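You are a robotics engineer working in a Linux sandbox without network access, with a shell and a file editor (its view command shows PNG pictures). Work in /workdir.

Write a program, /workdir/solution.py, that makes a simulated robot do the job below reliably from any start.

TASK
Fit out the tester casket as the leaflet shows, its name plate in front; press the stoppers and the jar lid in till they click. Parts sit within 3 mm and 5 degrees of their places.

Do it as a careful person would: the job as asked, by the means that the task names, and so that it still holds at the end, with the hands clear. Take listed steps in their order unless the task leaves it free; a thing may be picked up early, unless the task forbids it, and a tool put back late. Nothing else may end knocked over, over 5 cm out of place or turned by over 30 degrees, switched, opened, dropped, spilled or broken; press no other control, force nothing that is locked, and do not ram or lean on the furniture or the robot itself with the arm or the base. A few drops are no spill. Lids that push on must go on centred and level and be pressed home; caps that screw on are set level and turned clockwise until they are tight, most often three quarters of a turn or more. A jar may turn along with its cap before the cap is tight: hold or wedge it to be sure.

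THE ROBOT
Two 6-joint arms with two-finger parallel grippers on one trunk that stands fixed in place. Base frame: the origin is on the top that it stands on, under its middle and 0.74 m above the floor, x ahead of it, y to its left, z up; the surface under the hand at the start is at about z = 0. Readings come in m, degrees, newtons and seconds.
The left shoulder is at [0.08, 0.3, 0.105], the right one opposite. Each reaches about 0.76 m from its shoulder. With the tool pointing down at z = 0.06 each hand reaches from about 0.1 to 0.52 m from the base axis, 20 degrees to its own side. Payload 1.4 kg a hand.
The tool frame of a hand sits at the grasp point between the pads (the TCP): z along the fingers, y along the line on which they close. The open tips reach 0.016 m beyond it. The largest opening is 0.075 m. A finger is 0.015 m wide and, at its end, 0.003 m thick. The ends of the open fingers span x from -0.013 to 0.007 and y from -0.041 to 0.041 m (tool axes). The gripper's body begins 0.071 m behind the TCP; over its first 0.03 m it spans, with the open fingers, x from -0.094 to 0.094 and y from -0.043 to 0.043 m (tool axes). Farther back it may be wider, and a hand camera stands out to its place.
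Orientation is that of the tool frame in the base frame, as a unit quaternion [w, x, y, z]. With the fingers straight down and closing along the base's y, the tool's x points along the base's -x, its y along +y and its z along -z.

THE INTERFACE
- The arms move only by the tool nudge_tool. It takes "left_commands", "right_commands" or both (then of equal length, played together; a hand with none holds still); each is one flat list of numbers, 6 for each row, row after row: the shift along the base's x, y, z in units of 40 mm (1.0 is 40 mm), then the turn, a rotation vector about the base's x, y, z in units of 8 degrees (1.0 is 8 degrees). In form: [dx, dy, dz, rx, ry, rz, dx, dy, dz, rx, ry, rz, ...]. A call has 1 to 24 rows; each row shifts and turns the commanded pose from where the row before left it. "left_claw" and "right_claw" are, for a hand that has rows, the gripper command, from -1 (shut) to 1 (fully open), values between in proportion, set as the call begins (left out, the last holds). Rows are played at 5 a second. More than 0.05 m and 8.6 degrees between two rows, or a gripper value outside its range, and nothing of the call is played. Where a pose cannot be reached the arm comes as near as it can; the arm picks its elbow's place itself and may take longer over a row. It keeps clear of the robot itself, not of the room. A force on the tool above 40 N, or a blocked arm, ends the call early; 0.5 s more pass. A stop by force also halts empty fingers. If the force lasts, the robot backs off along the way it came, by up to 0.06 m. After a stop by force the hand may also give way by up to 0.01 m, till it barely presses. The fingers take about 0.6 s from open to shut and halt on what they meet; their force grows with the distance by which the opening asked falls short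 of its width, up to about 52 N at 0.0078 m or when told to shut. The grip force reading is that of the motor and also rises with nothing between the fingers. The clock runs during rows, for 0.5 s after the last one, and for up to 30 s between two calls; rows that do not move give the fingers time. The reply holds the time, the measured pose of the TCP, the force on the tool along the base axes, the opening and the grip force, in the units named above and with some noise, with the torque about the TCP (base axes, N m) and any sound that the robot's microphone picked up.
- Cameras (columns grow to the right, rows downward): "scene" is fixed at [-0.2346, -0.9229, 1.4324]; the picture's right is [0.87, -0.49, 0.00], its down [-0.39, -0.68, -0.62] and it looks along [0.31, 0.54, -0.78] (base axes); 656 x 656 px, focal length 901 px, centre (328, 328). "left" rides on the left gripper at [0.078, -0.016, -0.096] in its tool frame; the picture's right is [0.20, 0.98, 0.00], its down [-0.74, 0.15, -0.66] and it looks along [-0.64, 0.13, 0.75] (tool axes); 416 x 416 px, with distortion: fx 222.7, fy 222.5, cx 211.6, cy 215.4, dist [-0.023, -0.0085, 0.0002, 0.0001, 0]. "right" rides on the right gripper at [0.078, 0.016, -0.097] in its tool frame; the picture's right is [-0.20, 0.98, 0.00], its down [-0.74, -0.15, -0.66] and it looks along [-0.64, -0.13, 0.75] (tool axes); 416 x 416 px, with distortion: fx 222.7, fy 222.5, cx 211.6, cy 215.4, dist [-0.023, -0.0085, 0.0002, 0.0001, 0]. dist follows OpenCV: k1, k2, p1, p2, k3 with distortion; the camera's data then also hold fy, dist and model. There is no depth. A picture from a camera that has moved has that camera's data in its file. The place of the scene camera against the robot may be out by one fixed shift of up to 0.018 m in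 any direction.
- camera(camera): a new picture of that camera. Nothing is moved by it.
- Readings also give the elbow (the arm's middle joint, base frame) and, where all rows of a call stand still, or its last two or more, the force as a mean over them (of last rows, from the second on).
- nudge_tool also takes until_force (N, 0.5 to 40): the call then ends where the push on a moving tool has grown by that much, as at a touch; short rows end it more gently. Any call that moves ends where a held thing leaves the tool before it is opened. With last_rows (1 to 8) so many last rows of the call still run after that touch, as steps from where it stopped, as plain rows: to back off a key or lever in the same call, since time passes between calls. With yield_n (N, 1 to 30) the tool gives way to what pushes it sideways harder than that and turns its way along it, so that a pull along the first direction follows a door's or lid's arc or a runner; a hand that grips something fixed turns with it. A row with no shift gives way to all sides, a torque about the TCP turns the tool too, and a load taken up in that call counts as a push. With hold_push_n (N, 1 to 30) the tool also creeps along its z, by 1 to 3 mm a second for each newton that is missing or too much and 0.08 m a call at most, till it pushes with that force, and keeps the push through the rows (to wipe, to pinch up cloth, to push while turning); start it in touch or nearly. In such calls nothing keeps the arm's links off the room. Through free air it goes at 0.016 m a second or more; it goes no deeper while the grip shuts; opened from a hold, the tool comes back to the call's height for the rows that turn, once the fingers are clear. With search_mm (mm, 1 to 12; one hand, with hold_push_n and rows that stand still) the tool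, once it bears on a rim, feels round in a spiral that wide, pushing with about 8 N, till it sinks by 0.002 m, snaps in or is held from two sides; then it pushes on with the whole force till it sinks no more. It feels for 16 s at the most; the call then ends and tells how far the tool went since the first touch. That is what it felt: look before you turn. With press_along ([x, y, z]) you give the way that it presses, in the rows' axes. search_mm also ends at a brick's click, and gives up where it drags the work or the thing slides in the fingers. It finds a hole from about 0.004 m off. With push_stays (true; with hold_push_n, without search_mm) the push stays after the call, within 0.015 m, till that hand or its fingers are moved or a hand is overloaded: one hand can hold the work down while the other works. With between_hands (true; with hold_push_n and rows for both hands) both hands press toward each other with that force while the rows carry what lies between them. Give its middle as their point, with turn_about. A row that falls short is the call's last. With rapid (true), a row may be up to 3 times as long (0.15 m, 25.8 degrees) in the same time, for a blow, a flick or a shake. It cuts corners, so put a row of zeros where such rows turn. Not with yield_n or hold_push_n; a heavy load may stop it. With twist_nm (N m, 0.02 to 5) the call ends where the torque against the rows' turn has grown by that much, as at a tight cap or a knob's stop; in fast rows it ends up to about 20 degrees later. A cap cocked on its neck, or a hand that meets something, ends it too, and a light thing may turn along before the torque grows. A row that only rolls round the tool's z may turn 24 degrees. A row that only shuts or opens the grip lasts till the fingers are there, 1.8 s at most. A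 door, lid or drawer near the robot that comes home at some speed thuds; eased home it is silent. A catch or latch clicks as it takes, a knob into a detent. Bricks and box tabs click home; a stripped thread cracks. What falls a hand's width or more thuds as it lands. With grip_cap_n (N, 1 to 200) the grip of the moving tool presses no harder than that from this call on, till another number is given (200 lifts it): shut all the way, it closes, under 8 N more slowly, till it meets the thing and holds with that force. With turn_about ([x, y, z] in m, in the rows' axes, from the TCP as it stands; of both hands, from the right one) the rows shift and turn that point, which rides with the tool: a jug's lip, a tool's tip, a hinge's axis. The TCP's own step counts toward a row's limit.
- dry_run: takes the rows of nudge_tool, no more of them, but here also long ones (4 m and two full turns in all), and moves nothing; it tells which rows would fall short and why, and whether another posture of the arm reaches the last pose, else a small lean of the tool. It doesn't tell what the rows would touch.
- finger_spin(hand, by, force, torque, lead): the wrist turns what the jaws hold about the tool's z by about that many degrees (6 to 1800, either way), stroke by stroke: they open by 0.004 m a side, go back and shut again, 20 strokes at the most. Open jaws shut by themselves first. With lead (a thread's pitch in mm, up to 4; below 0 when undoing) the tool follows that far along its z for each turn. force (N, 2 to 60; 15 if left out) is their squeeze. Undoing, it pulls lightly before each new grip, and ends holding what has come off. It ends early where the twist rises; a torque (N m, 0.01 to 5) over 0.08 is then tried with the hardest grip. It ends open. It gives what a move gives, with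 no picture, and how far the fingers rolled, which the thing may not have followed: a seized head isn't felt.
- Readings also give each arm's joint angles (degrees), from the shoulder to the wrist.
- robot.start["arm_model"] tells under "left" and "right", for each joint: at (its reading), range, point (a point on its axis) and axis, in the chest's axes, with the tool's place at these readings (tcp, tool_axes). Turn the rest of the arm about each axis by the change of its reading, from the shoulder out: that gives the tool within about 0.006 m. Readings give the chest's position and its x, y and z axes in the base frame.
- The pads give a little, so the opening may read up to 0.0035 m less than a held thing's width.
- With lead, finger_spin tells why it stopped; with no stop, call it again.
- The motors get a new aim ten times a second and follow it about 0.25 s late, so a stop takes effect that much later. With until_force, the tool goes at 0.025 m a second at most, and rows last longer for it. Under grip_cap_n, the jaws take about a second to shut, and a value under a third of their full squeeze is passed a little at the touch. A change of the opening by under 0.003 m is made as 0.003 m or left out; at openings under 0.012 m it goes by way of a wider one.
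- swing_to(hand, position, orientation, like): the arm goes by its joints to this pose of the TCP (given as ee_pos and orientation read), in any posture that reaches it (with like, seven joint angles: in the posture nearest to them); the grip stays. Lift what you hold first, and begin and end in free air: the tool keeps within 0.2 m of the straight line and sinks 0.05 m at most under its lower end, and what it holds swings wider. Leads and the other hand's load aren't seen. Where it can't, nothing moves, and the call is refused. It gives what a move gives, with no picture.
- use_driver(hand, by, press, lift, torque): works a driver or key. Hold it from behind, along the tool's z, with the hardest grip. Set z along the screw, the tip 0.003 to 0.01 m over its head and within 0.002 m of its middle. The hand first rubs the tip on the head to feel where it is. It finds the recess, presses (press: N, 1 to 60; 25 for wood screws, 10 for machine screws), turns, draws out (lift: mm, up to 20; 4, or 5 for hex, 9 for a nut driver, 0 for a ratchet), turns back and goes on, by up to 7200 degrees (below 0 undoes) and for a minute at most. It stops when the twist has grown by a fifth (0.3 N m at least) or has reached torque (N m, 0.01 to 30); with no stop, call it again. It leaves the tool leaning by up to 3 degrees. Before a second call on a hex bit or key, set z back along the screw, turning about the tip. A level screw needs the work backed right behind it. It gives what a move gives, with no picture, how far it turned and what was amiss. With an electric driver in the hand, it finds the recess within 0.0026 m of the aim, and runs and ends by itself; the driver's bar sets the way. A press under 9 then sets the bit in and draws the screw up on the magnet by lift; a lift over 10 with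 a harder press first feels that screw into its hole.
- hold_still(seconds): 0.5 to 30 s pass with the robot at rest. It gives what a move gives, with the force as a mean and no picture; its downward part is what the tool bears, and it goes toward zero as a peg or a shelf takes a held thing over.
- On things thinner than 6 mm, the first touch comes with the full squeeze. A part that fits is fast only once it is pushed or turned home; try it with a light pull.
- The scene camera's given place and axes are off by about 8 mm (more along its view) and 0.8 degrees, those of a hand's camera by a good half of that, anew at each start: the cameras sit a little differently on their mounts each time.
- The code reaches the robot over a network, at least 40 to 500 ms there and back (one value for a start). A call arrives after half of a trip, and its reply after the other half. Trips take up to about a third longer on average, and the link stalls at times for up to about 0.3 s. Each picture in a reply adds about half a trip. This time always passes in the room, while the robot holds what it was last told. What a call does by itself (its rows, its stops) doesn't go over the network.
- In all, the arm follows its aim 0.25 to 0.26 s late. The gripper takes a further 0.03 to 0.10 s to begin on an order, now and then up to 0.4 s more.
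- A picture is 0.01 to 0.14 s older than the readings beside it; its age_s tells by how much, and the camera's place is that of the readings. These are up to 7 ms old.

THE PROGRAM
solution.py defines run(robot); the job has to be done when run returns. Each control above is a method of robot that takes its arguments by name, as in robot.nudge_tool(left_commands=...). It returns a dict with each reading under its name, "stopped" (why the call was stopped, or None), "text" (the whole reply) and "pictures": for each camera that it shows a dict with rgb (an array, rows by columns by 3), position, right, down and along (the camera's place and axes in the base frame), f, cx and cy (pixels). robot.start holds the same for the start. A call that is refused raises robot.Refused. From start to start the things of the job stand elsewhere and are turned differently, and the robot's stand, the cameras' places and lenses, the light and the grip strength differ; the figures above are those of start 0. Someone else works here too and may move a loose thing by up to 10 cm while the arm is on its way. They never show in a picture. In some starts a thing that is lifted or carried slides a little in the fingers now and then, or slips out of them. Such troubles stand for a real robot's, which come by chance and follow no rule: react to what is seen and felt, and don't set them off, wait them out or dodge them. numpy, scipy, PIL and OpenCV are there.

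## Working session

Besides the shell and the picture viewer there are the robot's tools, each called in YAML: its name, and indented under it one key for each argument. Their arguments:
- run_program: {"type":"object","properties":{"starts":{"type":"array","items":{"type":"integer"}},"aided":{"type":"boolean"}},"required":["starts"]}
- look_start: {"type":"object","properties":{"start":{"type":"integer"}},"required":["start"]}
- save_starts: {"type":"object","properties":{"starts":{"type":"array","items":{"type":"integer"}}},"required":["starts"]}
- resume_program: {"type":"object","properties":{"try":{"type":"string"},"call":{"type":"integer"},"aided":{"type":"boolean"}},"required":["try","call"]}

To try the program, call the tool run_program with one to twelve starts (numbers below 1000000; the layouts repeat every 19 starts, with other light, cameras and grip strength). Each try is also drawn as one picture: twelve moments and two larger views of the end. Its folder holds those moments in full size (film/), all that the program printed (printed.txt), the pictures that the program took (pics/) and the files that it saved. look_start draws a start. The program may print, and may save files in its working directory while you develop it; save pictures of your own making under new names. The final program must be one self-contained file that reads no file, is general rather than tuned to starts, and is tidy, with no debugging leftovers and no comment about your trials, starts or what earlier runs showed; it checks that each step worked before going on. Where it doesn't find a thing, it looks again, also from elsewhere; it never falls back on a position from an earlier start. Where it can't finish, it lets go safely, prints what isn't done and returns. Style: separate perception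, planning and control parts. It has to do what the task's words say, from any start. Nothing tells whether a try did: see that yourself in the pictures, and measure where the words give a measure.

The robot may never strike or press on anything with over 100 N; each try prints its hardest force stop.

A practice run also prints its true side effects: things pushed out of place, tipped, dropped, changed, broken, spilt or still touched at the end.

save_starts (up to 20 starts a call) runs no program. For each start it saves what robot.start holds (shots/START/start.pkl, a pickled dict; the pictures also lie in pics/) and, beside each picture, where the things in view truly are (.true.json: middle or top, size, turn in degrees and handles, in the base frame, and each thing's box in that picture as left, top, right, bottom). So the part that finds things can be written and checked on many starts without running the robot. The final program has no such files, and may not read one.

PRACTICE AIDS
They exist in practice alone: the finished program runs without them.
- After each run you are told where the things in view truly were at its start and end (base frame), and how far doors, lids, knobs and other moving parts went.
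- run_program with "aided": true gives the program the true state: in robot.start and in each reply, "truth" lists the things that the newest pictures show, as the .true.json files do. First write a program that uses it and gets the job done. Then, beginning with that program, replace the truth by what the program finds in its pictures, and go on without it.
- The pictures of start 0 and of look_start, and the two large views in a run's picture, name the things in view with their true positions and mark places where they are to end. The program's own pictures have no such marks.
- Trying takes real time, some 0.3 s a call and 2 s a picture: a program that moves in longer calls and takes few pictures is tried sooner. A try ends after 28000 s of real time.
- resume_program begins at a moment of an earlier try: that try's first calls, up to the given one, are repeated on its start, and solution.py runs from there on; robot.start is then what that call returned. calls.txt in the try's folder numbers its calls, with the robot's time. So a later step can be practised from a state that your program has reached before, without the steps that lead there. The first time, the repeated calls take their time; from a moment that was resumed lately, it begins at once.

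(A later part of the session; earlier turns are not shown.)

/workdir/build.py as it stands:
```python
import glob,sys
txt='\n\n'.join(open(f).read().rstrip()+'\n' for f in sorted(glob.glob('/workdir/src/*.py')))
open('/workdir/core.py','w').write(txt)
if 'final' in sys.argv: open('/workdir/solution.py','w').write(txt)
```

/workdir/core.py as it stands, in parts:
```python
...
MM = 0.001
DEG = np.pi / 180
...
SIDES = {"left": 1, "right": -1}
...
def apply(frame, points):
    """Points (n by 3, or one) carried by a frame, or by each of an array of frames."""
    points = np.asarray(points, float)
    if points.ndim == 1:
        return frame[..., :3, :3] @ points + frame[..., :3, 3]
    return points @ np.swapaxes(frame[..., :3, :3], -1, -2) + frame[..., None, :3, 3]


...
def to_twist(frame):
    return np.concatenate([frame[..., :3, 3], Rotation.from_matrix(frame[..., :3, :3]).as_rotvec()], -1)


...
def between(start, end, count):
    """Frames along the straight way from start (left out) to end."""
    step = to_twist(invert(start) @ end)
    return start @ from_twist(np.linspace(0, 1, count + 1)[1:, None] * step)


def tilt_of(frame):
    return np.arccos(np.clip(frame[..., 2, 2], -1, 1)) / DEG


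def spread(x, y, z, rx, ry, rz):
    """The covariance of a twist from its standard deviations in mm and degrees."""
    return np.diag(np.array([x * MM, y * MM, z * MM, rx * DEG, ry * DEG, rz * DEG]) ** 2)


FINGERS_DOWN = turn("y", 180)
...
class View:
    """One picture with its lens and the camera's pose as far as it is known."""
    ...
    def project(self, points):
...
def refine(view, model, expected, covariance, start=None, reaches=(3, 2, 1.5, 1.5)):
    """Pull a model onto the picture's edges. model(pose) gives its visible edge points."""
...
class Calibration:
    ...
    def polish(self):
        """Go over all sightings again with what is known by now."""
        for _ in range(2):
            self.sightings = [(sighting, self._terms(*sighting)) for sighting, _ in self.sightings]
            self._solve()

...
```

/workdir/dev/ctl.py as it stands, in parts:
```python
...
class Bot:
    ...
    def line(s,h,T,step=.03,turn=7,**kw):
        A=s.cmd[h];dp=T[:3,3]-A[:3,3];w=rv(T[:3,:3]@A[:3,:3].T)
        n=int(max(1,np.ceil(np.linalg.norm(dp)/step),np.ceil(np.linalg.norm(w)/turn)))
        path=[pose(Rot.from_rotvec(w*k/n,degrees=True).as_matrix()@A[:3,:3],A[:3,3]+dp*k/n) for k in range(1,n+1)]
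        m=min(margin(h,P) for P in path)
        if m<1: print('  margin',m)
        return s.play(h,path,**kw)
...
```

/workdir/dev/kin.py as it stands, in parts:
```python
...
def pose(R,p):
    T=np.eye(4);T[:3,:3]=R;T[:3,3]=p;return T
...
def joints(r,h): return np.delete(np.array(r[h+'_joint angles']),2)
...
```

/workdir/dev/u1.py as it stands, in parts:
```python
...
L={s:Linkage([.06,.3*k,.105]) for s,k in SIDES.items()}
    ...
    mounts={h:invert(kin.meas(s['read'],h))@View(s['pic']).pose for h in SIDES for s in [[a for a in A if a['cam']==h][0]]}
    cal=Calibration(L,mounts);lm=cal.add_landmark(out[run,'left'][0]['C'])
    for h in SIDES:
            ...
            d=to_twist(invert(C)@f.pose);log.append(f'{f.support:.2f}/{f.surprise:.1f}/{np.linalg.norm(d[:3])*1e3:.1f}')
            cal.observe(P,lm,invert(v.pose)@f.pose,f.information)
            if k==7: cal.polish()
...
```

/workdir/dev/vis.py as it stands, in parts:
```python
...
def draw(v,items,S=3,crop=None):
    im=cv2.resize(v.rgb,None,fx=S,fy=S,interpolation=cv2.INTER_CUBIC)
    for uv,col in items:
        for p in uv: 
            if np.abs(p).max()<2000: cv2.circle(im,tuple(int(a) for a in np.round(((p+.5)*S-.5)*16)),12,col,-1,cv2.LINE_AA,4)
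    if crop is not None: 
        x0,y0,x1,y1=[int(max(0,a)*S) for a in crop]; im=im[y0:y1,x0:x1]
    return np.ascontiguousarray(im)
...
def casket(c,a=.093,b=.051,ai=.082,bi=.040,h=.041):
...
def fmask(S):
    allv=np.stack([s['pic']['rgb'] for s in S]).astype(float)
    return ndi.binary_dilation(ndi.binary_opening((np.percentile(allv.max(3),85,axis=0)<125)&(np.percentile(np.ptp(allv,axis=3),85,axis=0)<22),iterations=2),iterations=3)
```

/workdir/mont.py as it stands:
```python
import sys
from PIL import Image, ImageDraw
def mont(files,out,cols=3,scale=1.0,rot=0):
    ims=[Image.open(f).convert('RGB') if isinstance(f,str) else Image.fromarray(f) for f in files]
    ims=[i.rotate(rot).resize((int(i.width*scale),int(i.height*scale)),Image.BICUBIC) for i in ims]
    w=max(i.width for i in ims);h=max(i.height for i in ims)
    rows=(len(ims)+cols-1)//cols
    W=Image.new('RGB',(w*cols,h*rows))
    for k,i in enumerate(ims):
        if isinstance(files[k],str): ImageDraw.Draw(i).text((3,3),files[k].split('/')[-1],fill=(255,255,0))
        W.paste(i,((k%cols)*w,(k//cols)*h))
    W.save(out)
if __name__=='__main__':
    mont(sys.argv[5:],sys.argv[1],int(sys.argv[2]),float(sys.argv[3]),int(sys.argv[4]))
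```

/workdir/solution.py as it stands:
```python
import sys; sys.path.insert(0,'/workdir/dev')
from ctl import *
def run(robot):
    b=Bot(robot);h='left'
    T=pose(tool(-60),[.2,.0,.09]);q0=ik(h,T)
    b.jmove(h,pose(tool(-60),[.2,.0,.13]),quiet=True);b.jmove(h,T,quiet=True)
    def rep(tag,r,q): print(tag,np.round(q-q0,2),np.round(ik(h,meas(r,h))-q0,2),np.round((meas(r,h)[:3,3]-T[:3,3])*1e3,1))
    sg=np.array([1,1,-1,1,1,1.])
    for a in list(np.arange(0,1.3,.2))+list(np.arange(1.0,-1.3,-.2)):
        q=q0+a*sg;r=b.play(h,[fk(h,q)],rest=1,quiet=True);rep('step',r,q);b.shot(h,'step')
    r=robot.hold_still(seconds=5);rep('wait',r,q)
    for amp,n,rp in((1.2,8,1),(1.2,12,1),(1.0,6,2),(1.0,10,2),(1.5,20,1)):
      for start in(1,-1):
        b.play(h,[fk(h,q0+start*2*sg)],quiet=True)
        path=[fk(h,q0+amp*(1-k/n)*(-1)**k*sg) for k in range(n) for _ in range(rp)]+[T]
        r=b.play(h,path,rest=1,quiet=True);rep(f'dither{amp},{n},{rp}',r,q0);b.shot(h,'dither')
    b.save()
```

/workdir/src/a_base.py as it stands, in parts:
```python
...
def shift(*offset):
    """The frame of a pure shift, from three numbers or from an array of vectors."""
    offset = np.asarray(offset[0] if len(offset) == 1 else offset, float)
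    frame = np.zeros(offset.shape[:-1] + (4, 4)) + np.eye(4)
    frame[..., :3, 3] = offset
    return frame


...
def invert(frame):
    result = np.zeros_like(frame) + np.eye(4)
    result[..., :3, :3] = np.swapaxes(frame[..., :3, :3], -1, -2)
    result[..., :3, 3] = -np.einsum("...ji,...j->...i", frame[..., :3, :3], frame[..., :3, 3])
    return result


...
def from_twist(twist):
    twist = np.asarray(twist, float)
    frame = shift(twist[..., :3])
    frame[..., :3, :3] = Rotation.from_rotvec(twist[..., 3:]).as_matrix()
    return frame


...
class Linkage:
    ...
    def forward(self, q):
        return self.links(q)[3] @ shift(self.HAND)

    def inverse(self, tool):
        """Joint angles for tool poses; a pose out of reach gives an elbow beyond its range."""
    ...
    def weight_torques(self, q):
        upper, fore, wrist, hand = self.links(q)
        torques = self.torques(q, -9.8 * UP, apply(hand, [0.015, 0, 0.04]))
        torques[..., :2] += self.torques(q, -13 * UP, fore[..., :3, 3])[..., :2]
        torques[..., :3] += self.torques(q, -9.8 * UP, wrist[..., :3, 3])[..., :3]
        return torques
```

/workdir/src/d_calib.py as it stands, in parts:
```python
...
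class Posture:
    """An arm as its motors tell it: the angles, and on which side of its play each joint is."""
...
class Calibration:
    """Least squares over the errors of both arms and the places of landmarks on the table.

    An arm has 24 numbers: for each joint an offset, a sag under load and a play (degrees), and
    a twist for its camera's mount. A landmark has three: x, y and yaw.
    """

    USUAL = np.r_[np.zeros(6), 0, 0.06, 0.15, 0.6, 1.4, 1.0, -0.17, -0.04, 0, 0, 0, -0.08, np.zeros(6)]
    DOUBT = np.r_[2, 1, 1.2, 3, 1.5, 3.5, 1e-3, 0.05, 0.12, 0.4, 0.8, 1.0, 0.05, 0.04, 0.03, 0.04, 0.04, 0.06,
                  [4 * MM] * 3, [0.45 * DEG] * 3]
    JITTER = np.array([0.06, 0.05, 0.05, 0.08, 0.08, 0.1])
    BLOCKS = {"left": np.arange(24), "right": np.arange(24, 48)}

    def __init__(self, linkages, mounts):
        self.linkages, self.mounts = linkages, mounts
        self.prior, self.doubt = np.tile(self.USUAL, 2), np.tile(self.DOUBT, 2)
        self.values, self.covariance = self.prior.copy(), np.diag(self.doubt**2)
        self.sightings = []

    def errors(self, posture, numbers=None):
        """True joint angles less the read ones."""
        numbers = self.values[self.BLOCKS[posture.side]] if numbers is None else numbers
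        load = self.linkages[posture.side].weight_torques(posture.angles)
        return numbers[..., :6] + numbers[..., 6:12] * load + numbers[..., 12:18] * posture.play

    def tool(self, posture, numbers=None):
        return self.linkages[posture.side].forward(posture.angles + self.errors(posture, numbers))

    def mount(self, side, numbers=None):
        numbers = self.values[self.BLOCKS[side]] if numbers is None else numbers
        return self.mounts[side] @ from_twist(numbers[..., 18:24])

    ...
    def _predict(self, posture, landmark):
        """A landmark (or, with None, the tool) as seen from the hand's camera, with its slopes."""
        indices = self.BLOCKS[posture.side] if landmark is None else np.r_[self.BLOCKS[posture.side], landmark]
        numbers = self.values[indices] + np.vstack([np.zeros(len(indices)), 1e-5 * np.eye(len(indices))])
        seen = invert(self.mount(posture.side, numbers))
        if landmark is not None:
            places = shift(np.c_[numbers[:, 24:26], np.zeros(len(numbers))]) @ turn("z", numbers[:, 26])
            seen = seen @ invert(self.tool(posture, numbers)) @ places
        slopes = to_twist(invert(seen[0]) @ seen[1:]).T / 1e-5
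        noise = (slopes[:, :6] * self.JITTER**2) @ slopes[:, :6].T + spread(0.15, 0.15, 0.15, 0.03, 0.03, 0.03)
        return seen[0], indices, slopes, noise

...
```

View /workdir/start0/pics/000_scene.png

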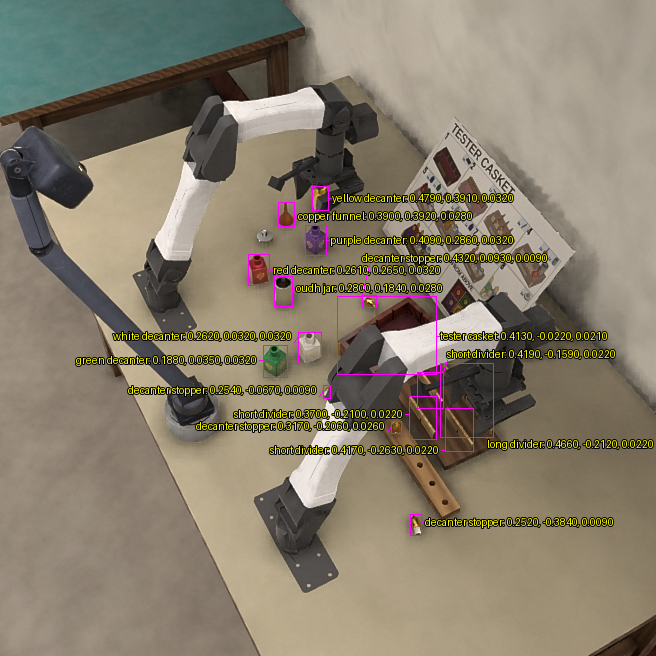

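```bash
cd /workdir; python3 - <<'E'
import re
s=open('src/d_calib.py').read()
s=s.replace('''    An arm has 24 numbers: for each joint an offset, a sag under load and a play (degrees), and
    a twist for its camera's mount. A landmark has three: x, y and yaw.
    """

    USUAL = np.r_[np.zeros(6), 0, 0.06, 0.15, 0.6, 1.4, 1.0, -0.17, -0.04, 0, 0, 0, -0.08, np.zeros(6)]
    DOUBT = np.r_[2, 1, 1.2, 3, 1.5, 3.5, 1e-3, 0.05, 0.12, 0.4, 0.8, 1.0, 0.05, 0.04, 0.03, 0.04, 0.04, 0.06,
                  [4 * MM] * 3, [0.45 * DEG] * 3]
    JITTER = np.array([0.06, 0.05, 0.05, 0.08, 0.08, 0.1])
    BLOCKS = {"left": np.arange(24), "right": np.arange(24, 48)}

    def __init__(self, linkages, mounts):
        self.linkages, self.mounts = linkages, mounts
''','''    An arm has 30 numbers: for each joint an offset, a sag under load and a play (degrees), a
    twist for its camera's mount, and a twist of the whole arm about the tool's place at rest,
    where the readings are nearly right. A landmark has three: x, y and yaw.
    """

    USUAL = np.r_[np.zeros(6), 0, 0.04, 0.06, 0.5, 1.0, 0.5, -0.16, -0.03, -0.01, -0.01, -0.04, -0.05,
                  np.zeros(10), -1.0 * DEG, 0]
    DOUBT = np.r_[0.8, 0.7, 0.8, 3.5, 1.5, 3.5, 1e-3, 0.04, 0.06, 0.3, 0.6, 1.0, 0.05, 0.03, 0.03, 0.03, 0.04, 0.06,
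                  [4 * MM] * 3, [0.45 * DEG] * 3, [2 * MM] * 3, 0.3 * DEG, 0.5 * DEG, 0.2 * DEG]
    JITTER = np.array([0.06, 0.05, 0.05, 0.08, 0.08, 0.1])
    BLOCKS = {"left": np.arange(30), "right": np.arange(30, 60)}

    def __init__(self, linkages, mounts, rests):
        self.linkages, self.mounts, self.rests = linkages, mounts, rests
''')
s=s.replace('''    def errors(self, posture, numbers=None):
        """True joint angles less the read ones."""
        numbers = self.values[self.BLOCKS[posture.side]] if numbers is None else numbers
        load = self.linkages[posture.side].weight_torques(posture.angles)
        return numbers[..., :6] + numbers[..., 6:12] * load + numbers[..., 12:18] * posture.play

    def tool(self, posture, numbers=None):
        return self.linkages[posture.side].forward(posture.angles + self.errors(posture, numbers))
''','''    def _errors(self, posture, numbers):
        """True joint angles less the read ones."""
        load = self.linkages[posture.side].weight_torques(posture.angles)
        return numbers[..., :6] + numbers[..., 6:12] * load + numbers[..., 12:18] * posture.play

    def _footing(self, side, numbers):
        linkage, rest = self.linkages[side], self.rests[side]
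        bent = linkage.forward(rest + self._errors(Posture(side, rest, 0), numbers))
        return shift(linkage.forward(rest)[:3, 3]) @ from_twist(numbers[..., 24:30]) @ shift(-bent[..., :3, 3])

    def tool(self, posture, numbers=None):
        """The true pose of the tool."""
        numbers = self.values[self.BLOCKS[posture.side]] if numbers is None else numbers
        bent = self.linkages[posture.side].forward(posture.angles + self._errors(posture, numbers))
        return self._footing(posture.side, numbers) @ bent

    def angles(self, side, tool, play=0):
        """The joint readings at which the tool truly has this pose."""
        numbers = self.values[self.BLOCKS[side]]
        true = self.linkages[side].inverse(invert(self._footing(side, numbers)) @ tool)
        return true - self._errors(Posture(side, true - numbers[:6], play), numbers)
''')
s=s.replace("numbers[:, 24:26]","numbers[:, 30:32]").replace("numbers[:, 26])","numbers[:, 32])")
open('src/d_calib.py','w').write(s)
s=open('dev/u1.py').read()
s=s.replace("cal=Calibration(L,mounts)","cal=Calibration(L,mounts,{h:L[h].inverse(shift(.396,.296*SIDES[h],.127)@FINGERS_DOWN) for h in SIDES})")
open('dev/u1.py','w').write(s)
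E
python3 build.py; cd dev; python3 u1.py; cd ..; cat shots/0/pics/*scene.true.json | head -c 1500
```

```text
005_start1 left 3.5s 0.95/1.5/15.5 0.96/1.6/2.5 0.97/1.4/1.3 0.95/1.1/0.9 0.95/0.9/0.8 0.95/1.0/0.9 0.95/1.1/1.2 0.90/1.0/0.5 0.96/0.8/0.6 0.95/1.0/0.7 0.91/1.1/0.7 0.94/0.9/0.4 0.91/0.7/0.3 0.92/0.4/0.1 0.93/0.6/0.4 0.92/0.9/0.4 0.95/1.2/1.0 0.91/0.5/0.2 0.97/0.8/0.5 0.92/0.9/0.5 0.98/0.6/0.2 0.98/0.4/0.2
    [ 0.01  0.54  0.16  3.01 -0.55  3.8   0.    0.03  0.05  0.47  1.22  0.65 -0.15 -0.03 -0.01 -0.02 -0.03 -0.04] [ -1.8   2.9  -1.7   6.6   5.4   4.4   0.   -0.    0.3  -0.1 -20.6   0. ] [0.9 0.5 0.6 1.1 5.  5.8 2.  2.  0.8 2.4 2.1 3.5] [  0.2126  -0.0018 -70.1965]
005_start1 right 3.6s 0.91/1.3/6.5 0.92/1.5/4.2 0.94/1.1/1.1 0.89/1.5/1.3 0.88/1.5/1.5 0.91/0.6/0.4 0.94/0.9/0.7 0.86/0.5/0.6 0.86/0.9/0.6 0.92/1.4/1.0 0.94/0.8/0.6 0.93/0.9/0.4 0.98/1.2/0.9 0.94/0.6/0.2 0.93/0.8/0.4 0.96/0.2/0.1 0.97/0.5/0.2 0.90/0.4/0.3 0.93/1.0/0.4 0.87/1.0/0.6 0.96/0.7/0.4 0.93/0.8/0.3
    [ 0.09  0.14 -0.16  0.05 -0.44  0.46 -0.    0.05  0.05  0.51  1.01  0.1  -0.16 -0.04 -0.02 -0.02 -0.02 -0.03] [ -2.8  -3.5  -6.4  -1.4   0.5   2.   -0.1   0.3   0.7  -1.1 -19.    0.1] [1.  0.6 0.5 1.1 5.  5.7 1.9 1.5 0.8 2.5 2.1 3.4] [  0.2134  -0.0026 -70.0753]
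005_start7 left 3.5s 0.80/0.9/8.5 0.69/2.2/5.4 0.61/1.9/1.9 0.77/1.7/1.1 0.75/2.0/2.4 0.72/0.7/0.3 0.73/1.6/1.3 0.72/1.9/1.6 0.76/1.0/0.3 0.57/1.0/0.6 0.81/2.3/1.4 0.76/1.8/0.7 0.71/1.4/1.3 0.63/2.1/1.8 0.64/2.8/2.3 0.65/1.9/1.2 0.62/1.4/0.6 0.68/1.4/0.8 0.68/1.6/0.6 0.73/0.9/0.5 0.65/1.4/0.9 0.73/1.2/0.6
    [ 0.01  0.84  0.29 -4.1   0.98  0.43 -0.    0.01  0.04  0.72  0.92  0.13 -0.14 -0.02 -0.    0.01 -0.05 -0.06] [ 2.1 -0.5 -5.1 -1.1  5.   3.   0.   0.  -0.8 -3.8 -0.1  0. ] [1.  0.6 0.6 1.4 5.1 5.8 2.  2.  0.8 2.7 2.8 3.5] [  0.3384  -0.005  -90.5776]
005_start7 right 3.6s 0.90/1.7/8.9 0.88/2.0/2.5 0.92/1.1/0.6 0.90/0.6/0.5 0.89/1.3/0.9 0.90/1.8/1.1 0.90/0.7/0.9 0.88/0.9/0.7 0.91/0.9/0.4 0.88/0.8/0.3 0.84/0.5/0.3 0.87/0.6/0.3 0.98/0.4/0.2 0.96/1.2/0.8 0.94/1.4/0.8 0.90/1.8/0.9 0.98/1.0/0.6 0.91/1.1/0.6 0.85/0.6/0.4 0.88/0.9/0.6 0.94/1.1/0.6 0.98/1.7/1.0
    [ 0.44  0.16  0.02  1.46 -0.21  3.95  0.    0.03  0.08  0.47  1.09  0.09 -0.17 -0.03 -0.01 -0.01 -0.04 -0.04] [ -4.4  -3.1   5.1  -2.8  -0.5  -0.3  -0.2  -1.3   0.7   0.8 -12.4   0.5] [0.9 0.5 0.5 1.2 5.  5.7 1.9 1.5 0.8 2.8 2.8 3.4] [  0.3379  -0.0034 -90.7161]
{"time_s": 0.0, "things": [{"name": "tester casket", "centre": [0.413, -0.022, 0.021], "size": [0.186, 0.102, 0.041], "yaw": -170.0, "tilt": 0, "foot_top_z": [0.0, 0.041], "box": [337, 296, 436, 374]}, {"name": "long divider", "centre": [0.466, -0.212, 0.022], "size": [0.171, 0.004, 0.03], "yaw": -91.0, "tilt": 0, "foot_top_z": [0.007, 0.037], "box": [440, 363, 493, 437]}, {"name": "short divider", "centre": [0.419, -0.159, 0.022], "size": [0.087, 0.004, 0.03], "yaw": -91.0, "tilt": 0, "foot_top_z": [0.007, 0.037], "box": [417, 372, 443, 408]}, {"name": "short divider", "centre": [0.417, -0.263, 0.022], "size": [0.087, 0.004, 0.03], "yaw": -91.0, "tilt": 0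, "foot_top_z": [0.007, 0.037], "box": [445, 408, 473, 451]}, {"name": "short divider", "centre": [0.37, -0.21, 0.022], "size": [0.087, 0.004, 0.03], "yaw": -91.0, "tilt": 0, "foot_top_z": [0.007, 0.037], "box": [409, 396, 436, 439]}, {"name": "red decanter", "centre": [0.261, 0.265, 0.032], "size": [0.035, 0.035, 0.063], "yaw": 171.0, "tilt": 0, "foot_top_z": [0.0, 0.063], "box": [248, 254, 269, 285]}, {"name": "green decanter", "centre": [0.188, 0.035, 0.032], "size": [0.035, 0.035, 0.063], "yaw": -65.0, "tilt": 0, "foot_top_z": [0.0, 0.063], "box": [263, 345, 287, 377]}, {"name": "purple decanter", "centre": [0.409, 0.286, 0.032], "size": [0.035, 0.035, 0.063], "yaw": 20.0, "tilt": 0, "foot_top_z": [0.0, 0.063], "box": [305, 225, 326, 255]}, {"name": "yellow decanter", "centre": [0.479, 0.391, 0.032], "size": [0.035, 0.03
```

```bash
cd /workdir; df -h . | tail -1; ls runs/005_start7 runs/005_start7/pics | head -20; head -5 runs/005_start7/calls.txt | cut -c1-300; python3 - <<'E'
import pickle,sys
sys.path[:0]=['/workdir','/workdir/dev']
from mont import mont
A=pickle.load(open('runs/005_start7/shots.pkl','rb'))
S=[s for s in A if s['cam']=='left' and s['tag']=='casket']
F=[s for s in A if s['cam']=='left' and s['tag']=='finger']
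mont([S[1]['pic']['rgb'],S[9]['pic']['rgb'],F[0]['pic']['rgb']],'v/a.png',3,1,180)
E
```

```text
/dev/vda        252G  1.7G   80G   3% /
runs/005_start7:
calls.txt
film
film.png
pics
printed.txt
shots.pkl
solution.py

runs/005_start7/pics:
000_left.json
000_left.png
000_right.json
000_right.png
000_scene.json
000_scene.png
004_left.json
004_left.png
007_left.json
007_left.png
1 1.2 s nudge_tool
2 2.4 s nudge_tool
3 3.9 s nudge_tool
4 4.0 s camera
5 5.8 s nudge_tool
```

View /workdir/v/a.png

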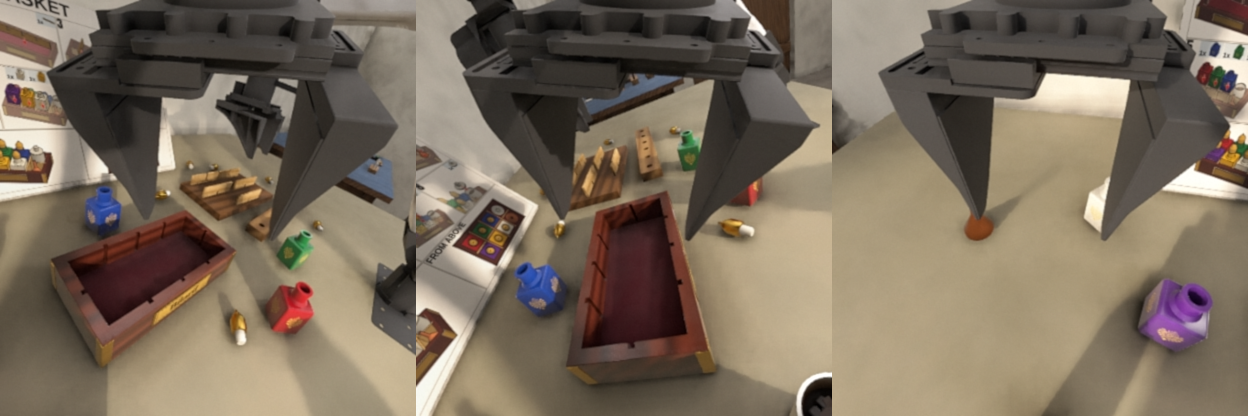

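```bash
cd /workdir; cat > dev/u3.py <<'E'
import sys;sys.path[:0]=['/workdir']
from core import *
import pickle,vis,kin
from mont import mont
out=pickle.load(open('/workdir/v/res.pkl','rb'))
R=out['005_start7','left'];fm=vis.fmask([r['s'] for r in R]);ims=[]
for k,r in enumerate(R[:12]):
    s=r['s'];v=View(s['pic']);v.clear&=~fm
    m=lambda T:vis.casket(apply(invert(T),v.eye))
    f=refine(v,m,r['T'],spread(9,9,9,5,5,5));print(k,round(f.support,2),f.count,s['pic'].get('age_s'),(f.pose[:3,3]*1e3).round(1),round(float(tilt_of(f.pose)),1))
    if k in(1,9):
        uv=v.project(apply(f.pose,m(f.pose)[:,:3]));lo=uv.min(0)-10;hi=uv.max(0)+10
        ims.append(vis.draw(v,[(uv,(0,255,0))],3,(*lo,*hi)))
mont(ims,'/workdir/v/a.png',2,1,0)
print({k:v for k,v in s['pic'].items() if k!='rgb'})
E
cd dev; python3 u3.py
```

```text
0 0.88 473 0.028 [330.2  -5.   -0.7] 4.0
1 0.89 474 0.039 [330.2   1.7  -5.9] 4.0
2 0.9 421 0.025 [334.    3.6  -4. ] 3.9
3 0.89 408 0.021 [335.5   5.8  -5.8] 3.6
4 0.89 446 0.028 [333.6   4.6  -7.8] 3.7
5 0.9 474 0.024 [331.5   4.6  -9.3] 3.9
6 0.88 474 0.044 [337.1   5.5 -11.2] 3.6
7 0.83 463 0.04 [337.9   7.  -12.9] 3.5
8 0.89 474 0.028 [340.    9.1 -12.6] 3.4
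9 0.83 412 0.047 [336.6   6.4  -9.6] 3.4
10 0.95 351 0.036 [337.1  11.3  -8.6] 4.0
11 0.93 418 0.023 [340.9  13.3  -8.1] 3.7
{'position': array([0.283 , 0.0644, 0.2637]), 'right': array([ 0.6288, -0.7343,  0.2557]), 'down': array([-0.7769, -0.5789,  0.2475]), 'along': array([-0.0338, -0.3543, -0.9346]), 'f': 222.7, 'cx': 211.6, 'cy': 215.4, 'fy': 222.5, 'dist': array([-0.023 , -0.0085,  0.0002,  0.0001,  0.    ]), 'model': 'radial', 'age_s': 0.023}
```

View /workdir/v/a.png

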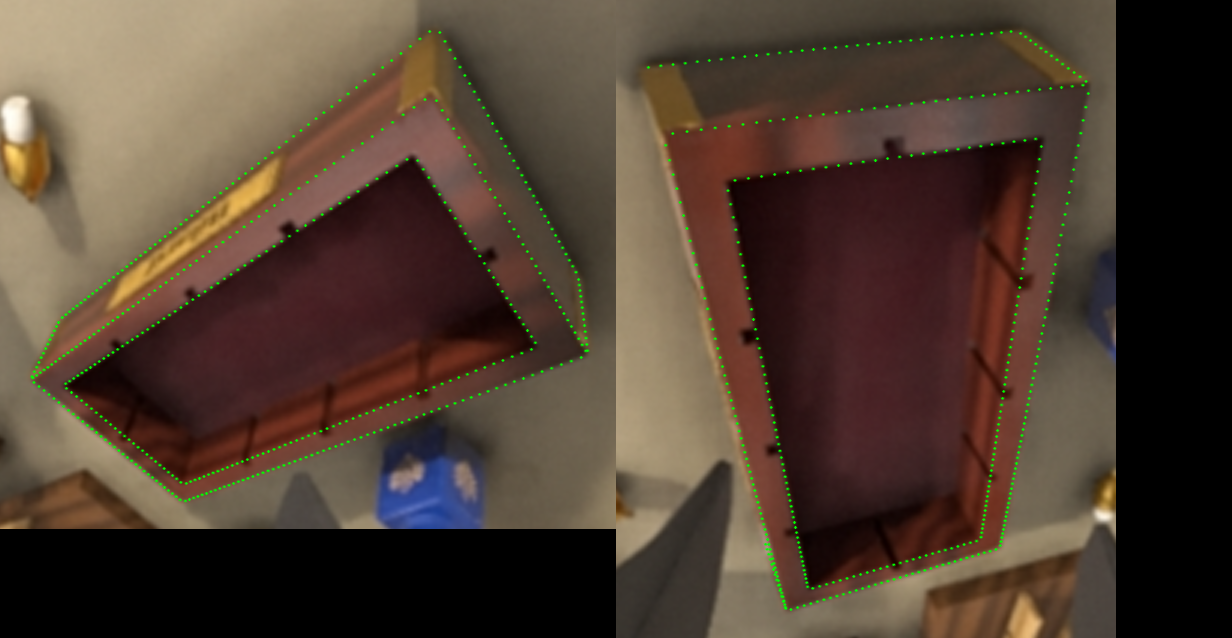

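```bash
cd /workdir/dev; sed -i 's|            cal.observe(P,lm,invert(v.pose)@f.pose,f.information)|            f=refine(v,model,f.pose,spread(8,8,8,4,4,4));log[-1]+=f"/{f.support:.2f}";cal.observe(P,lm,invert(v.pose)@f.pose,f.information)|' u1.py; python3 u1.py
```

```text
005_start1 left 3.5s 0.95/1.5/15.5/0.94 0.96/1.6/2.6/0.95 0.97/1.2/1.3/0.97 0.94/0.9/0.8/0.95 0.95/0.9/0.8/0.96 0.96/0.9/0.8/0.94 0.94/1.2/1.3/0.93 0.90/1.0/0.6/0.93 0.95/0.9/0.6/0.95 0.96/0.8/0.7/0.95 0.91/1.0/0.6/0.88 0.95/1.1/0.6/0.95 0.92/0.9/0.6/0.92 0.91/0.7/0.5/0.91 0.92/0.6/0.3/0.91 0.92/1.0/0.6/0.90 0.95/1.1/1.0/0.95 0.91/0.4/0.2/0.91 0.96/0.7/0.4/0.96 0.92/1.1/0.6/0.92 0.98/0.7/0.5/0.98 0.99/0.4/0.2/0.98
    [ 0.01  0.5   0.1   3.02 -0.52  3.84  0.    0.04  0.06  0.51  1.23  0.41 -0.15 -0.03  0.   -0.02 -0.04 -0.04] [ -2.1   3.2  -1.8   8.1   6.    5.    0.   -0.    0.4  -0.  -21.    0. ] [0.9 0.5 0.5 1.1 5.  5.8 2.  2.  0.8 2.4 2.  3.5] [  0.2126  -0.0018 -70.178 ]
005_start1 right 3.7s 0.91/1.3/6.4/0.91 0.92/1.5/4.3/0.92 0.94/1.1/1.1/0.94 0.90/1.5/1.2/0.89 0.88/1.4/1.5/0.88 0.91/0.6/0.4/0.90 0.94/0.9/0.6/0.94 0.87/0.6/0.7/0.88 0.86/1.1/0.7/0.86 0.92/1.2/0.8/0.92 0.94/0.7/0.4/0.94 0.92/0.8/0.4/0.93 0.98/1.3/0.9/0.97 0.94/0.4/0.2/0.94 0.93/0.8/0.4/0.93 0.96/0.3/0.1/0.95 0.97/0.5/0.2/0.97 0.90/0.6/0.4/0.90 0.93/1.0/0.4/0.93 0.87/0.9/0.5/0.87 0.96/0.6/0.4/0.96 0.94/0.8/0.3/0.93
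    [ 0.1   0.33 -0.26  0.07 -0.48  0.48  0.    0.05  0.05  0.51  0.98 -0.01 -0.16 -0.03 -0.02 -0.02 -0.02 -0.03] [ -3.   -3.6  -6.5  -1.8   1.3   2.8  -0.1   0.3   0.4  -0.3 -19.2   0.1] [1.  0.6 0.5 1.1 5.  5.7 1.9 1.5 0.8 2.5 2.1 3.4] [  0.2133  -0.0024 -70.0799]
005_start7 left 3.7s 0.80/0.9/8.5/0.79 0.70/2.4/5.1/0.89 0.89/1.8/1.3/0.90 0.89/1.5/0.8/0.88 0.90/2.0/2.2/0.89 0.90/0.7/0.5/0.90 0.88/0.8/0.3/0.88 0.85/1.0/0.4/0.83 0.90/0.9/0.4/0.89 0.83/0.9/0.7/0.83 0.95/0.4/0.3/0.95 0.93/0.9/0.5/0.93 0.92/1.5/1.6/0.94 0.85/1.5/1.2/0.85 0.90/3.7/2.9/0.93 0.93/1.5/0.8/0.94 0.86/0.6/0.3/0.87 0.91/0.8/0.2/0.89 0.86/1.3/0.5/0.87 0.82/1.8/1.1/0.85 0.83/0.9/0.6/0.85 0.82/1.0/0.6/0.83
    [-0.02  0.56  0.26 -3.48  1.13  0.39  0.    0.05  0.06  0.45  1.05  0.05 -0.15 -0.02  0.01  0.01 -0.06 -0.05] [  2.4  -0.4  -4.1  -5.2   3.7   1.7  -0.    0.    0.4   2.2 -23.5  -0. ] [1.  0.5 0.5 1.1 5.  5.7 2.  2.  0.7 2.4 2.3 3.5] [  0.3409  -0.0024 -90.8831]
005_start7 right 3.8s 0.90/1.6/8.2/0.89 0.88/1.7/2.1/0.87 0.92/1.1/0.5/0.92 0.91/0.8/0.7/0.91 0.90/1.1/0.7/0.89 0.89/1.8/1.1/0.90 0.90/0.6/0.8/0.89 0.88/0.7/0.5/0.88 0.91/0.5/0.2/0.91 0.89/0.8/0.3/0.90 0.85/0.6/0.4/0.85 0.87/0.6/0.3/0.87 0.98/0.3/0.1/0.98 0.95/1.2/0.8/0.96 0.94/1.3/0.7/0.93 0.92/1.7/0.9/0.91 0.97/0.9/0.5/0.97 0.91/0.8/0.5/0.91 0.85/0.7/0.4/0.85 0.89/0.8/0.6/0.88 0.94/0.9/0.6/0.94 0.98/1.7/1.0/0.97
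    [ 0.08  0.2  -0.07  1.5  -0.23  4.06 -0.    0.03  0.08  0.54  1.14  0.23 -0.18 -0.03 -0.   -0.01 -0.05 -0.04] [ -4.8  -3.5   5.3  -3.4   0.5   1.5   0.1  -0.4   1.    0.3 -11.8   0.1] [0.9 0.5 0.5 1.2 5.  5.7 1.9 1.5 0.8 2.7 2.8 3.4] [  0.34    -0.0018 -91.0615]
```

```bash
cd /workdir
cat > src/m_arm.py <<'E'
# ======================================================================================
# Control: one arm
# ======================================================================================


class Arm:
    """Plays paths of the true tool as rows, leading each joint by what its friction holds back."""

    LAG = np.array([0.35, 0.7, 0.7, 0.5, 0.5, 0.45])
    WIDEST = 0.075

    def __init__(self, robot, side, calibration):
        self.robot, self.side, self.calibration = robot, side, calibration
        self.linkage = calibration.linkages[side]
        self.reply = robot.start
        self.angles = self.linkage.inverse(read_tool(robot.start, side))
        self.aim = self.angles.copy()
        self.play = np.zeros(6)

    def reading(self, name):
        return np.asarray(self.reply[f"{self.side}_{name}"], float)

    @property
    def posture(self):
        return Posture(self.side, self.angles, self.play)

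    @property
    def tool(self):
        return self.calibration.tool(self.posture)

    @property
    def opening(self):
        return float(self.reading("grip_width"))

    def _note(self, angles):
        self.play = np.clip(self.play + (angles - self.angles) / 0.2, -1, 1)
        self.angles = angles

    def _rows(self, aims):
        poses = self.linkage.forward(np.vstack([self.aim, aims]))
        turns = Rotation.from_matrix(poses[1:, :3, :3] @ np.swapaxes(poses[:-1, :3, :3], 1, 2)).as_rotvec()
        return np.c_[np.diff(poses[:, :3, 3], axis=0) / 0.04, turns / (8 * DEG)]

    def send(self, aims, rest=2, **options):
        """Command joint angles row by row; tells why the arm stopped early, if it did."""
        aims = np.vstack([aims] + [aims[-1]] * rest)
        for first in range(0, len(aims), 24):
            part = aims[first:first + 24]
            self.reply = self.robot.nudge_tool(**{f"{self.side}_commands": self._rows(part).ravel().tolist()}, **options)
            if not self.reply["stopped"]:
                for aim in part:
                    self._note(np.clip(self.angles, aim - self.LAG, aim + self.LAG))
            self._note(self.linkage.inverse(read_tool(self.reply, self.side)))
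            self.aim = part[-1]
            if self.reply["stopped"]:
                self.aim = self.angles.copy()
                return self.reply["stopped"]
        return None

    def led(self, path):
        """Aims that draw the joints along a path of joint angles."""
        lead, aims = np.clip(self.aim - self.angles, -self.LAG, self.LAG), []
        for step, angles in zip(np.diff(np.vstack([self.angles, path]), axis=0), path):
            lead = np.clip(lead + 5 * step, -self.LAG, self.LAG)
            aims.append(angles + lead)
        return np.array(aims)

    def swing(self, angles, pace=1.0, **options):
        """Go straight by the joints."""
        for count in itertools.count(1):
            aims = self.led(np.linspace(self.angles, angles, count + 1)[1:])
            rows = self._rows(aims)
            if max(np.linalg.norm(rows[:, :3], axis=1).max(), np.linalg.norm(rows[:, 3:], axis=1).max()) < pace:
                return self.send(aims, **options)

    def angles_for(self, tools):
        """Joint readings along a path of true tool poses, each joint on the side of its play that it will be."""
        plain = self.calibration.angles(self.side, tools)
        plays, play = [], self.play
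        for step in np.diff(np.vstack([self.angles, plain]), axis=0):
            play = np.clip(play + step / 0.4, -1, 1)
            plays.append(play)
        return self.calibration.angles(self.side, tools, np.array(plays))

    def follow(self, tools, **options):
        return self.send(self.led(self.angles_for(tools)), **options)

    def glide(self, tool, stride=0.015, **options):
        """Go along the straight line."""
        step = to_twist(invert(self.tool) @ tool)
        count = int(max(np.linalg.norm(step[:3]) / stride, np.linalg.norm(step[3:]) / (5 * DEG))) + 1
        return self.follow(between(self.tool, tool, count), **options)

    def grip(self, opening, **options):
        return self.send(self.aim[None], rest=0, **{f"{self.side}_claw": 2 * opening / self.WIDEST - 1}, **options)

    def look(self):
        view = View(self.robot.camera(camera=self.side)["pictures"][self.side])
        self._note(self.linkage.inverse(view.pose @ invert(self.calibration.mounts[self.side])))
        view.pose = self.tool @ self.calibration.mount(self.side)
        return view


def read_tool(reply, side):
    tool = shift(reply[f"{side}_ee_pos"])
    tool[:3, :3] = Rotation.from_quat(np.roll(reply[f"{side}_orientation"], -1)).as_matrix()
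    return tool
E
python3 build.py
cat > dev/rec.py <<'E'
import pickle,cv2,numpy as np,time
def pack(r):
    r=dict(r)
    if r.get('pictures'): r['pictures']={k:dict(p,rgb=cv2.imencode('.png',np.asarray(p['rgb']),[cv2.IMWRITE_PNG_COMPRESSION,1])[1]) for k,p in r['pictures'].items()}
    return r
def unpack(r):
    r=dict(r)
    if r.get('pictures'): r['pictures']={k:dict(p,rgb=cv2.imdecode(p['rgb'],1)) for k,p in r['pictures'].items()}
    return r
class Rec:
    def __init__(s,robot):
        s._r=robot;s.start=robot.start;s.Refused=robot.Refused;s._f=open('rec.pkl','wb');s.n=0;s._put(('start',{},pack(robot.start)));s.truth=robot.start.get('truth');s.time=0
    def _put(s,x): pickle.dump(x,s._f);s._f.flush()
    def __getattr__(s,name):
        def call(**kw):
            r=getattr(s._r,name)(**kw);s.n+=1;s._put((name,kw,pack(r)))
            if r.get('truth'): s.truth=r['truth']
            s.time=r.get('time_s',s.time)
            return r
        return call
def load(run):
    out=[]
    with open(f'/workdir/runs/{run}/rec.pkl','rb') as f:
        while True:
            try: out.append(pickle.load(f))
            except Exception: return out
class End(BaseException): pass
class Replay:
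    class Refused(Exception): pass
    def __init__(s,run,stop=None): s.log=load(run)[:stop];s.start=unpack(s.log[0][2]);s.n=0;s.truth=s.start.get('truth');s.time=0
    def __getattr__(s,name):
        def call(**kw):
            s.n+=1
            if s.n>=len(s.log): raise End('end of record')
            if s.log[s.n][0]!=name: raise End(f'diverged at {s.n}: {name} vs {s.log[s.n][0]}')
            r=unpack(s.log[s.n][2])
            if r.get('truth'): s.truth=r['truth']
            s.time=r.get('time_s',s.time)
            return r
        return call
E
python3 - <<'E'
import pickle,json,glob,numpy as np,sys
sys.path[:0]=['/workdir']
from core import *
for k in (0,1,7):
    s=pickle.load(open(f'/workdir/shots/{k}/start.pkl','rb'))
    for h in SIDES:
        X=invert(read_tool(s,h))@View(s['pictures'][h]).pose;print(k,h,(X[:3,3]*1e3).round(2),X[:3,:3].round(4).ravel())
for k in (7,0,1,14):
    T={}
    for f in glob.glob(f'/workdir/shots/{k}/pics/*.true.json'):
        for t in json.load(open(f))['things']: T[t['name'],tuple(t['centre'])]=t['yaw']
    print(k,[(n[:9],c[:2],y) for (n,c),y in T.items()])
E
```

```text
0 left [ 78.02 -15.33 -96.6 ] [ 2.011e-01 -7.384e-01 -6.436e-01  9.796e-01  1.520e-01  1.318e-01
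  5.000e-04 -6.570e-01  7.539e-01]
0 right [ 78.76  15.88 -96.92] [-2.035e-01 -7.374e-01 -6.441e-01  9.791e-01 -1.536e-01 -1.335e-01
 -5.000e-04 -6.578e-01  7.532e-01]
1 left [ 78.29 -16.87 -96.71] [ 0.2039 -0.7381 -0.6432  0.979   0.1548  0.1327  0.0017 -0.6567  0.7541]
1 right [ 78.    16.83 -97.28] [-0.2036 -0.7387 -0.6425  0.979  -0.1519 -0.1356  0.0026 -0.6567  0.7542]
7 left [ 78.28 -16.83 -96.35] [ 2.013e-01 -7.380e-01 -6.441e-01  9.795e-01  1.519e-01  1.321e-01
  4.000e-04 -6.575e-01  7.534e-01]
7 right [ 77.99  16.47 -96.98] [-2.029e-01 -7.377e-01 -6.440e-01  9.792e-01 -1.526e-01 -1.337e-01
  3.000e-04 -6.577e-01  7.533e-01]
7 [('tester ca', (0.34, -0.002), -91.0), ('long divi', (0.468, -0.289), -95.0), ('short div', (0.424, -0.233), -95.0), ('short div', (0.416, -0.337), -95.0), ('short div', (0.372, -0.281), -95.0), ('red decan', (0.197, -0.089), 41.0), ('green dec', (0.232, -0.205), 162.0), ('blue deca', (0.453, 0.003), -175.0), ('purple de', (0.385, 0.184), 161.0), ('yellow de', (0.282, 0.266), 140.0), ('white dec', (0.494, 0.236), 47.0), ('oudh jar', (0.243, 0.133), -97.0), ('copper fu', (0.452, 0.38), 117.0), ('decanter ', (0.474, -0.126), -86.0), ('decanter ', (0.229, -0.032), 133.0), ('decanter ', (0.527, -0.356), 84.0)]
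0 [('tester ca', (0.413, -0.022), -170.0), ('long divi', (0.466, -0.212), -91.0), ('short div', (0.419, -0.159), -91.0), ('short div', (0.417, -0.263), -91.0), ('short div', (0.37, -0.21), -91.0), ('red decan', (0.261, 0.265), 171.0), ('green dec', (0.188, 0.035), -65.0), ('purple de', (0.409, 0.286), 20.0), ('yellow de', (0.479, 0.391), -11.0), ('white dec', (0.262, 0.032), -180.0), ('oudh jar', (0.28, 0.184), -172.0), ('copper fu', (0.39, 0.392), -13.0), ('decanter ', (0.432, 0.093), 104.0), ('decanter ', (0.252, -0.384), -109.0), ('decanter ', (0.317, -0.206), 70.0), ('decanter ', (0.254, -0.067), -157.0)]
1 [('tester ca', (0.213, -0.003), -70.0), ('long divi', (0.427, -0.303), -91.0), ('short div', (0.379, -0.251), -91.0), ('short div', (0.378, -0.355), -91.0), ('short div', (0.331, -0.302), -91.0), ('red decan', (0.375, 0.001), -59.0), ('green dec', (0.029, 0.096), -15.0), ('blue deca', (0.157, 0.275), -113.0), ('purple de', (0.339, 0.073), -56.0), ('yellow de', (0.475, 0.265), 46.0), ('white dec', (0.237, 0.279), -128.0), ('oudh jar', (0.405, -0.067), -14.0), ('copper fu', (0.528, 0.186), 101.0), ('decanter ', (0.341, -0.113), -179.0), ('decanter ', (0.342, -0.077), -126.0), ('decanter ', (0.167, -0.346), -39.0)]
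14 [('tester ca', (0.3, 0.1), -90.0), ('long divi', (0.426, -0.184), -88.0), ('short div', (0.376, -0.134), -88.0), ('short div', (0.38, -0.238), -88.0), ('short div', (0.33, -0.187), -88.0), ('red decan', (0.239, 0.237), -42.0), ('green dec', (0.493, 0.524), -112.0), ('purple de', (0.431, 0.04), -93.0), ('yellow de', (0.236, 0.359), -147.0), ('white dec', (0.123, 0.151), 113.0), ('oudh jar', (0.421, 0.149), -142.0), ('decanter ', (0.183, -0.151), 160.0), ('decanter ', (0.136, -0.004), 92.0), ('decanter ', (0.223, 0.144), 121.0), ('decanter ', (0.24, -0.355), 113.0), ('decanter ', (0.48, -0.163), 123.0)]
```

```bash
cd /workdir; python3 - <<'E'
import pickle,sys
sys.path[:0]=['/workdir']
from core import *
s=pickle.load(open('shots/7/start.pkl','rb'))
cv2.imwrite('v/a.png',cv2.resize(s['pictures']['scene']['rgb'][60:600,60:600,::-1],None,fx=1.6,fy=1.6,interpolation=cv2.INTER_CUBIC))
E
```

```text
(no output)
```

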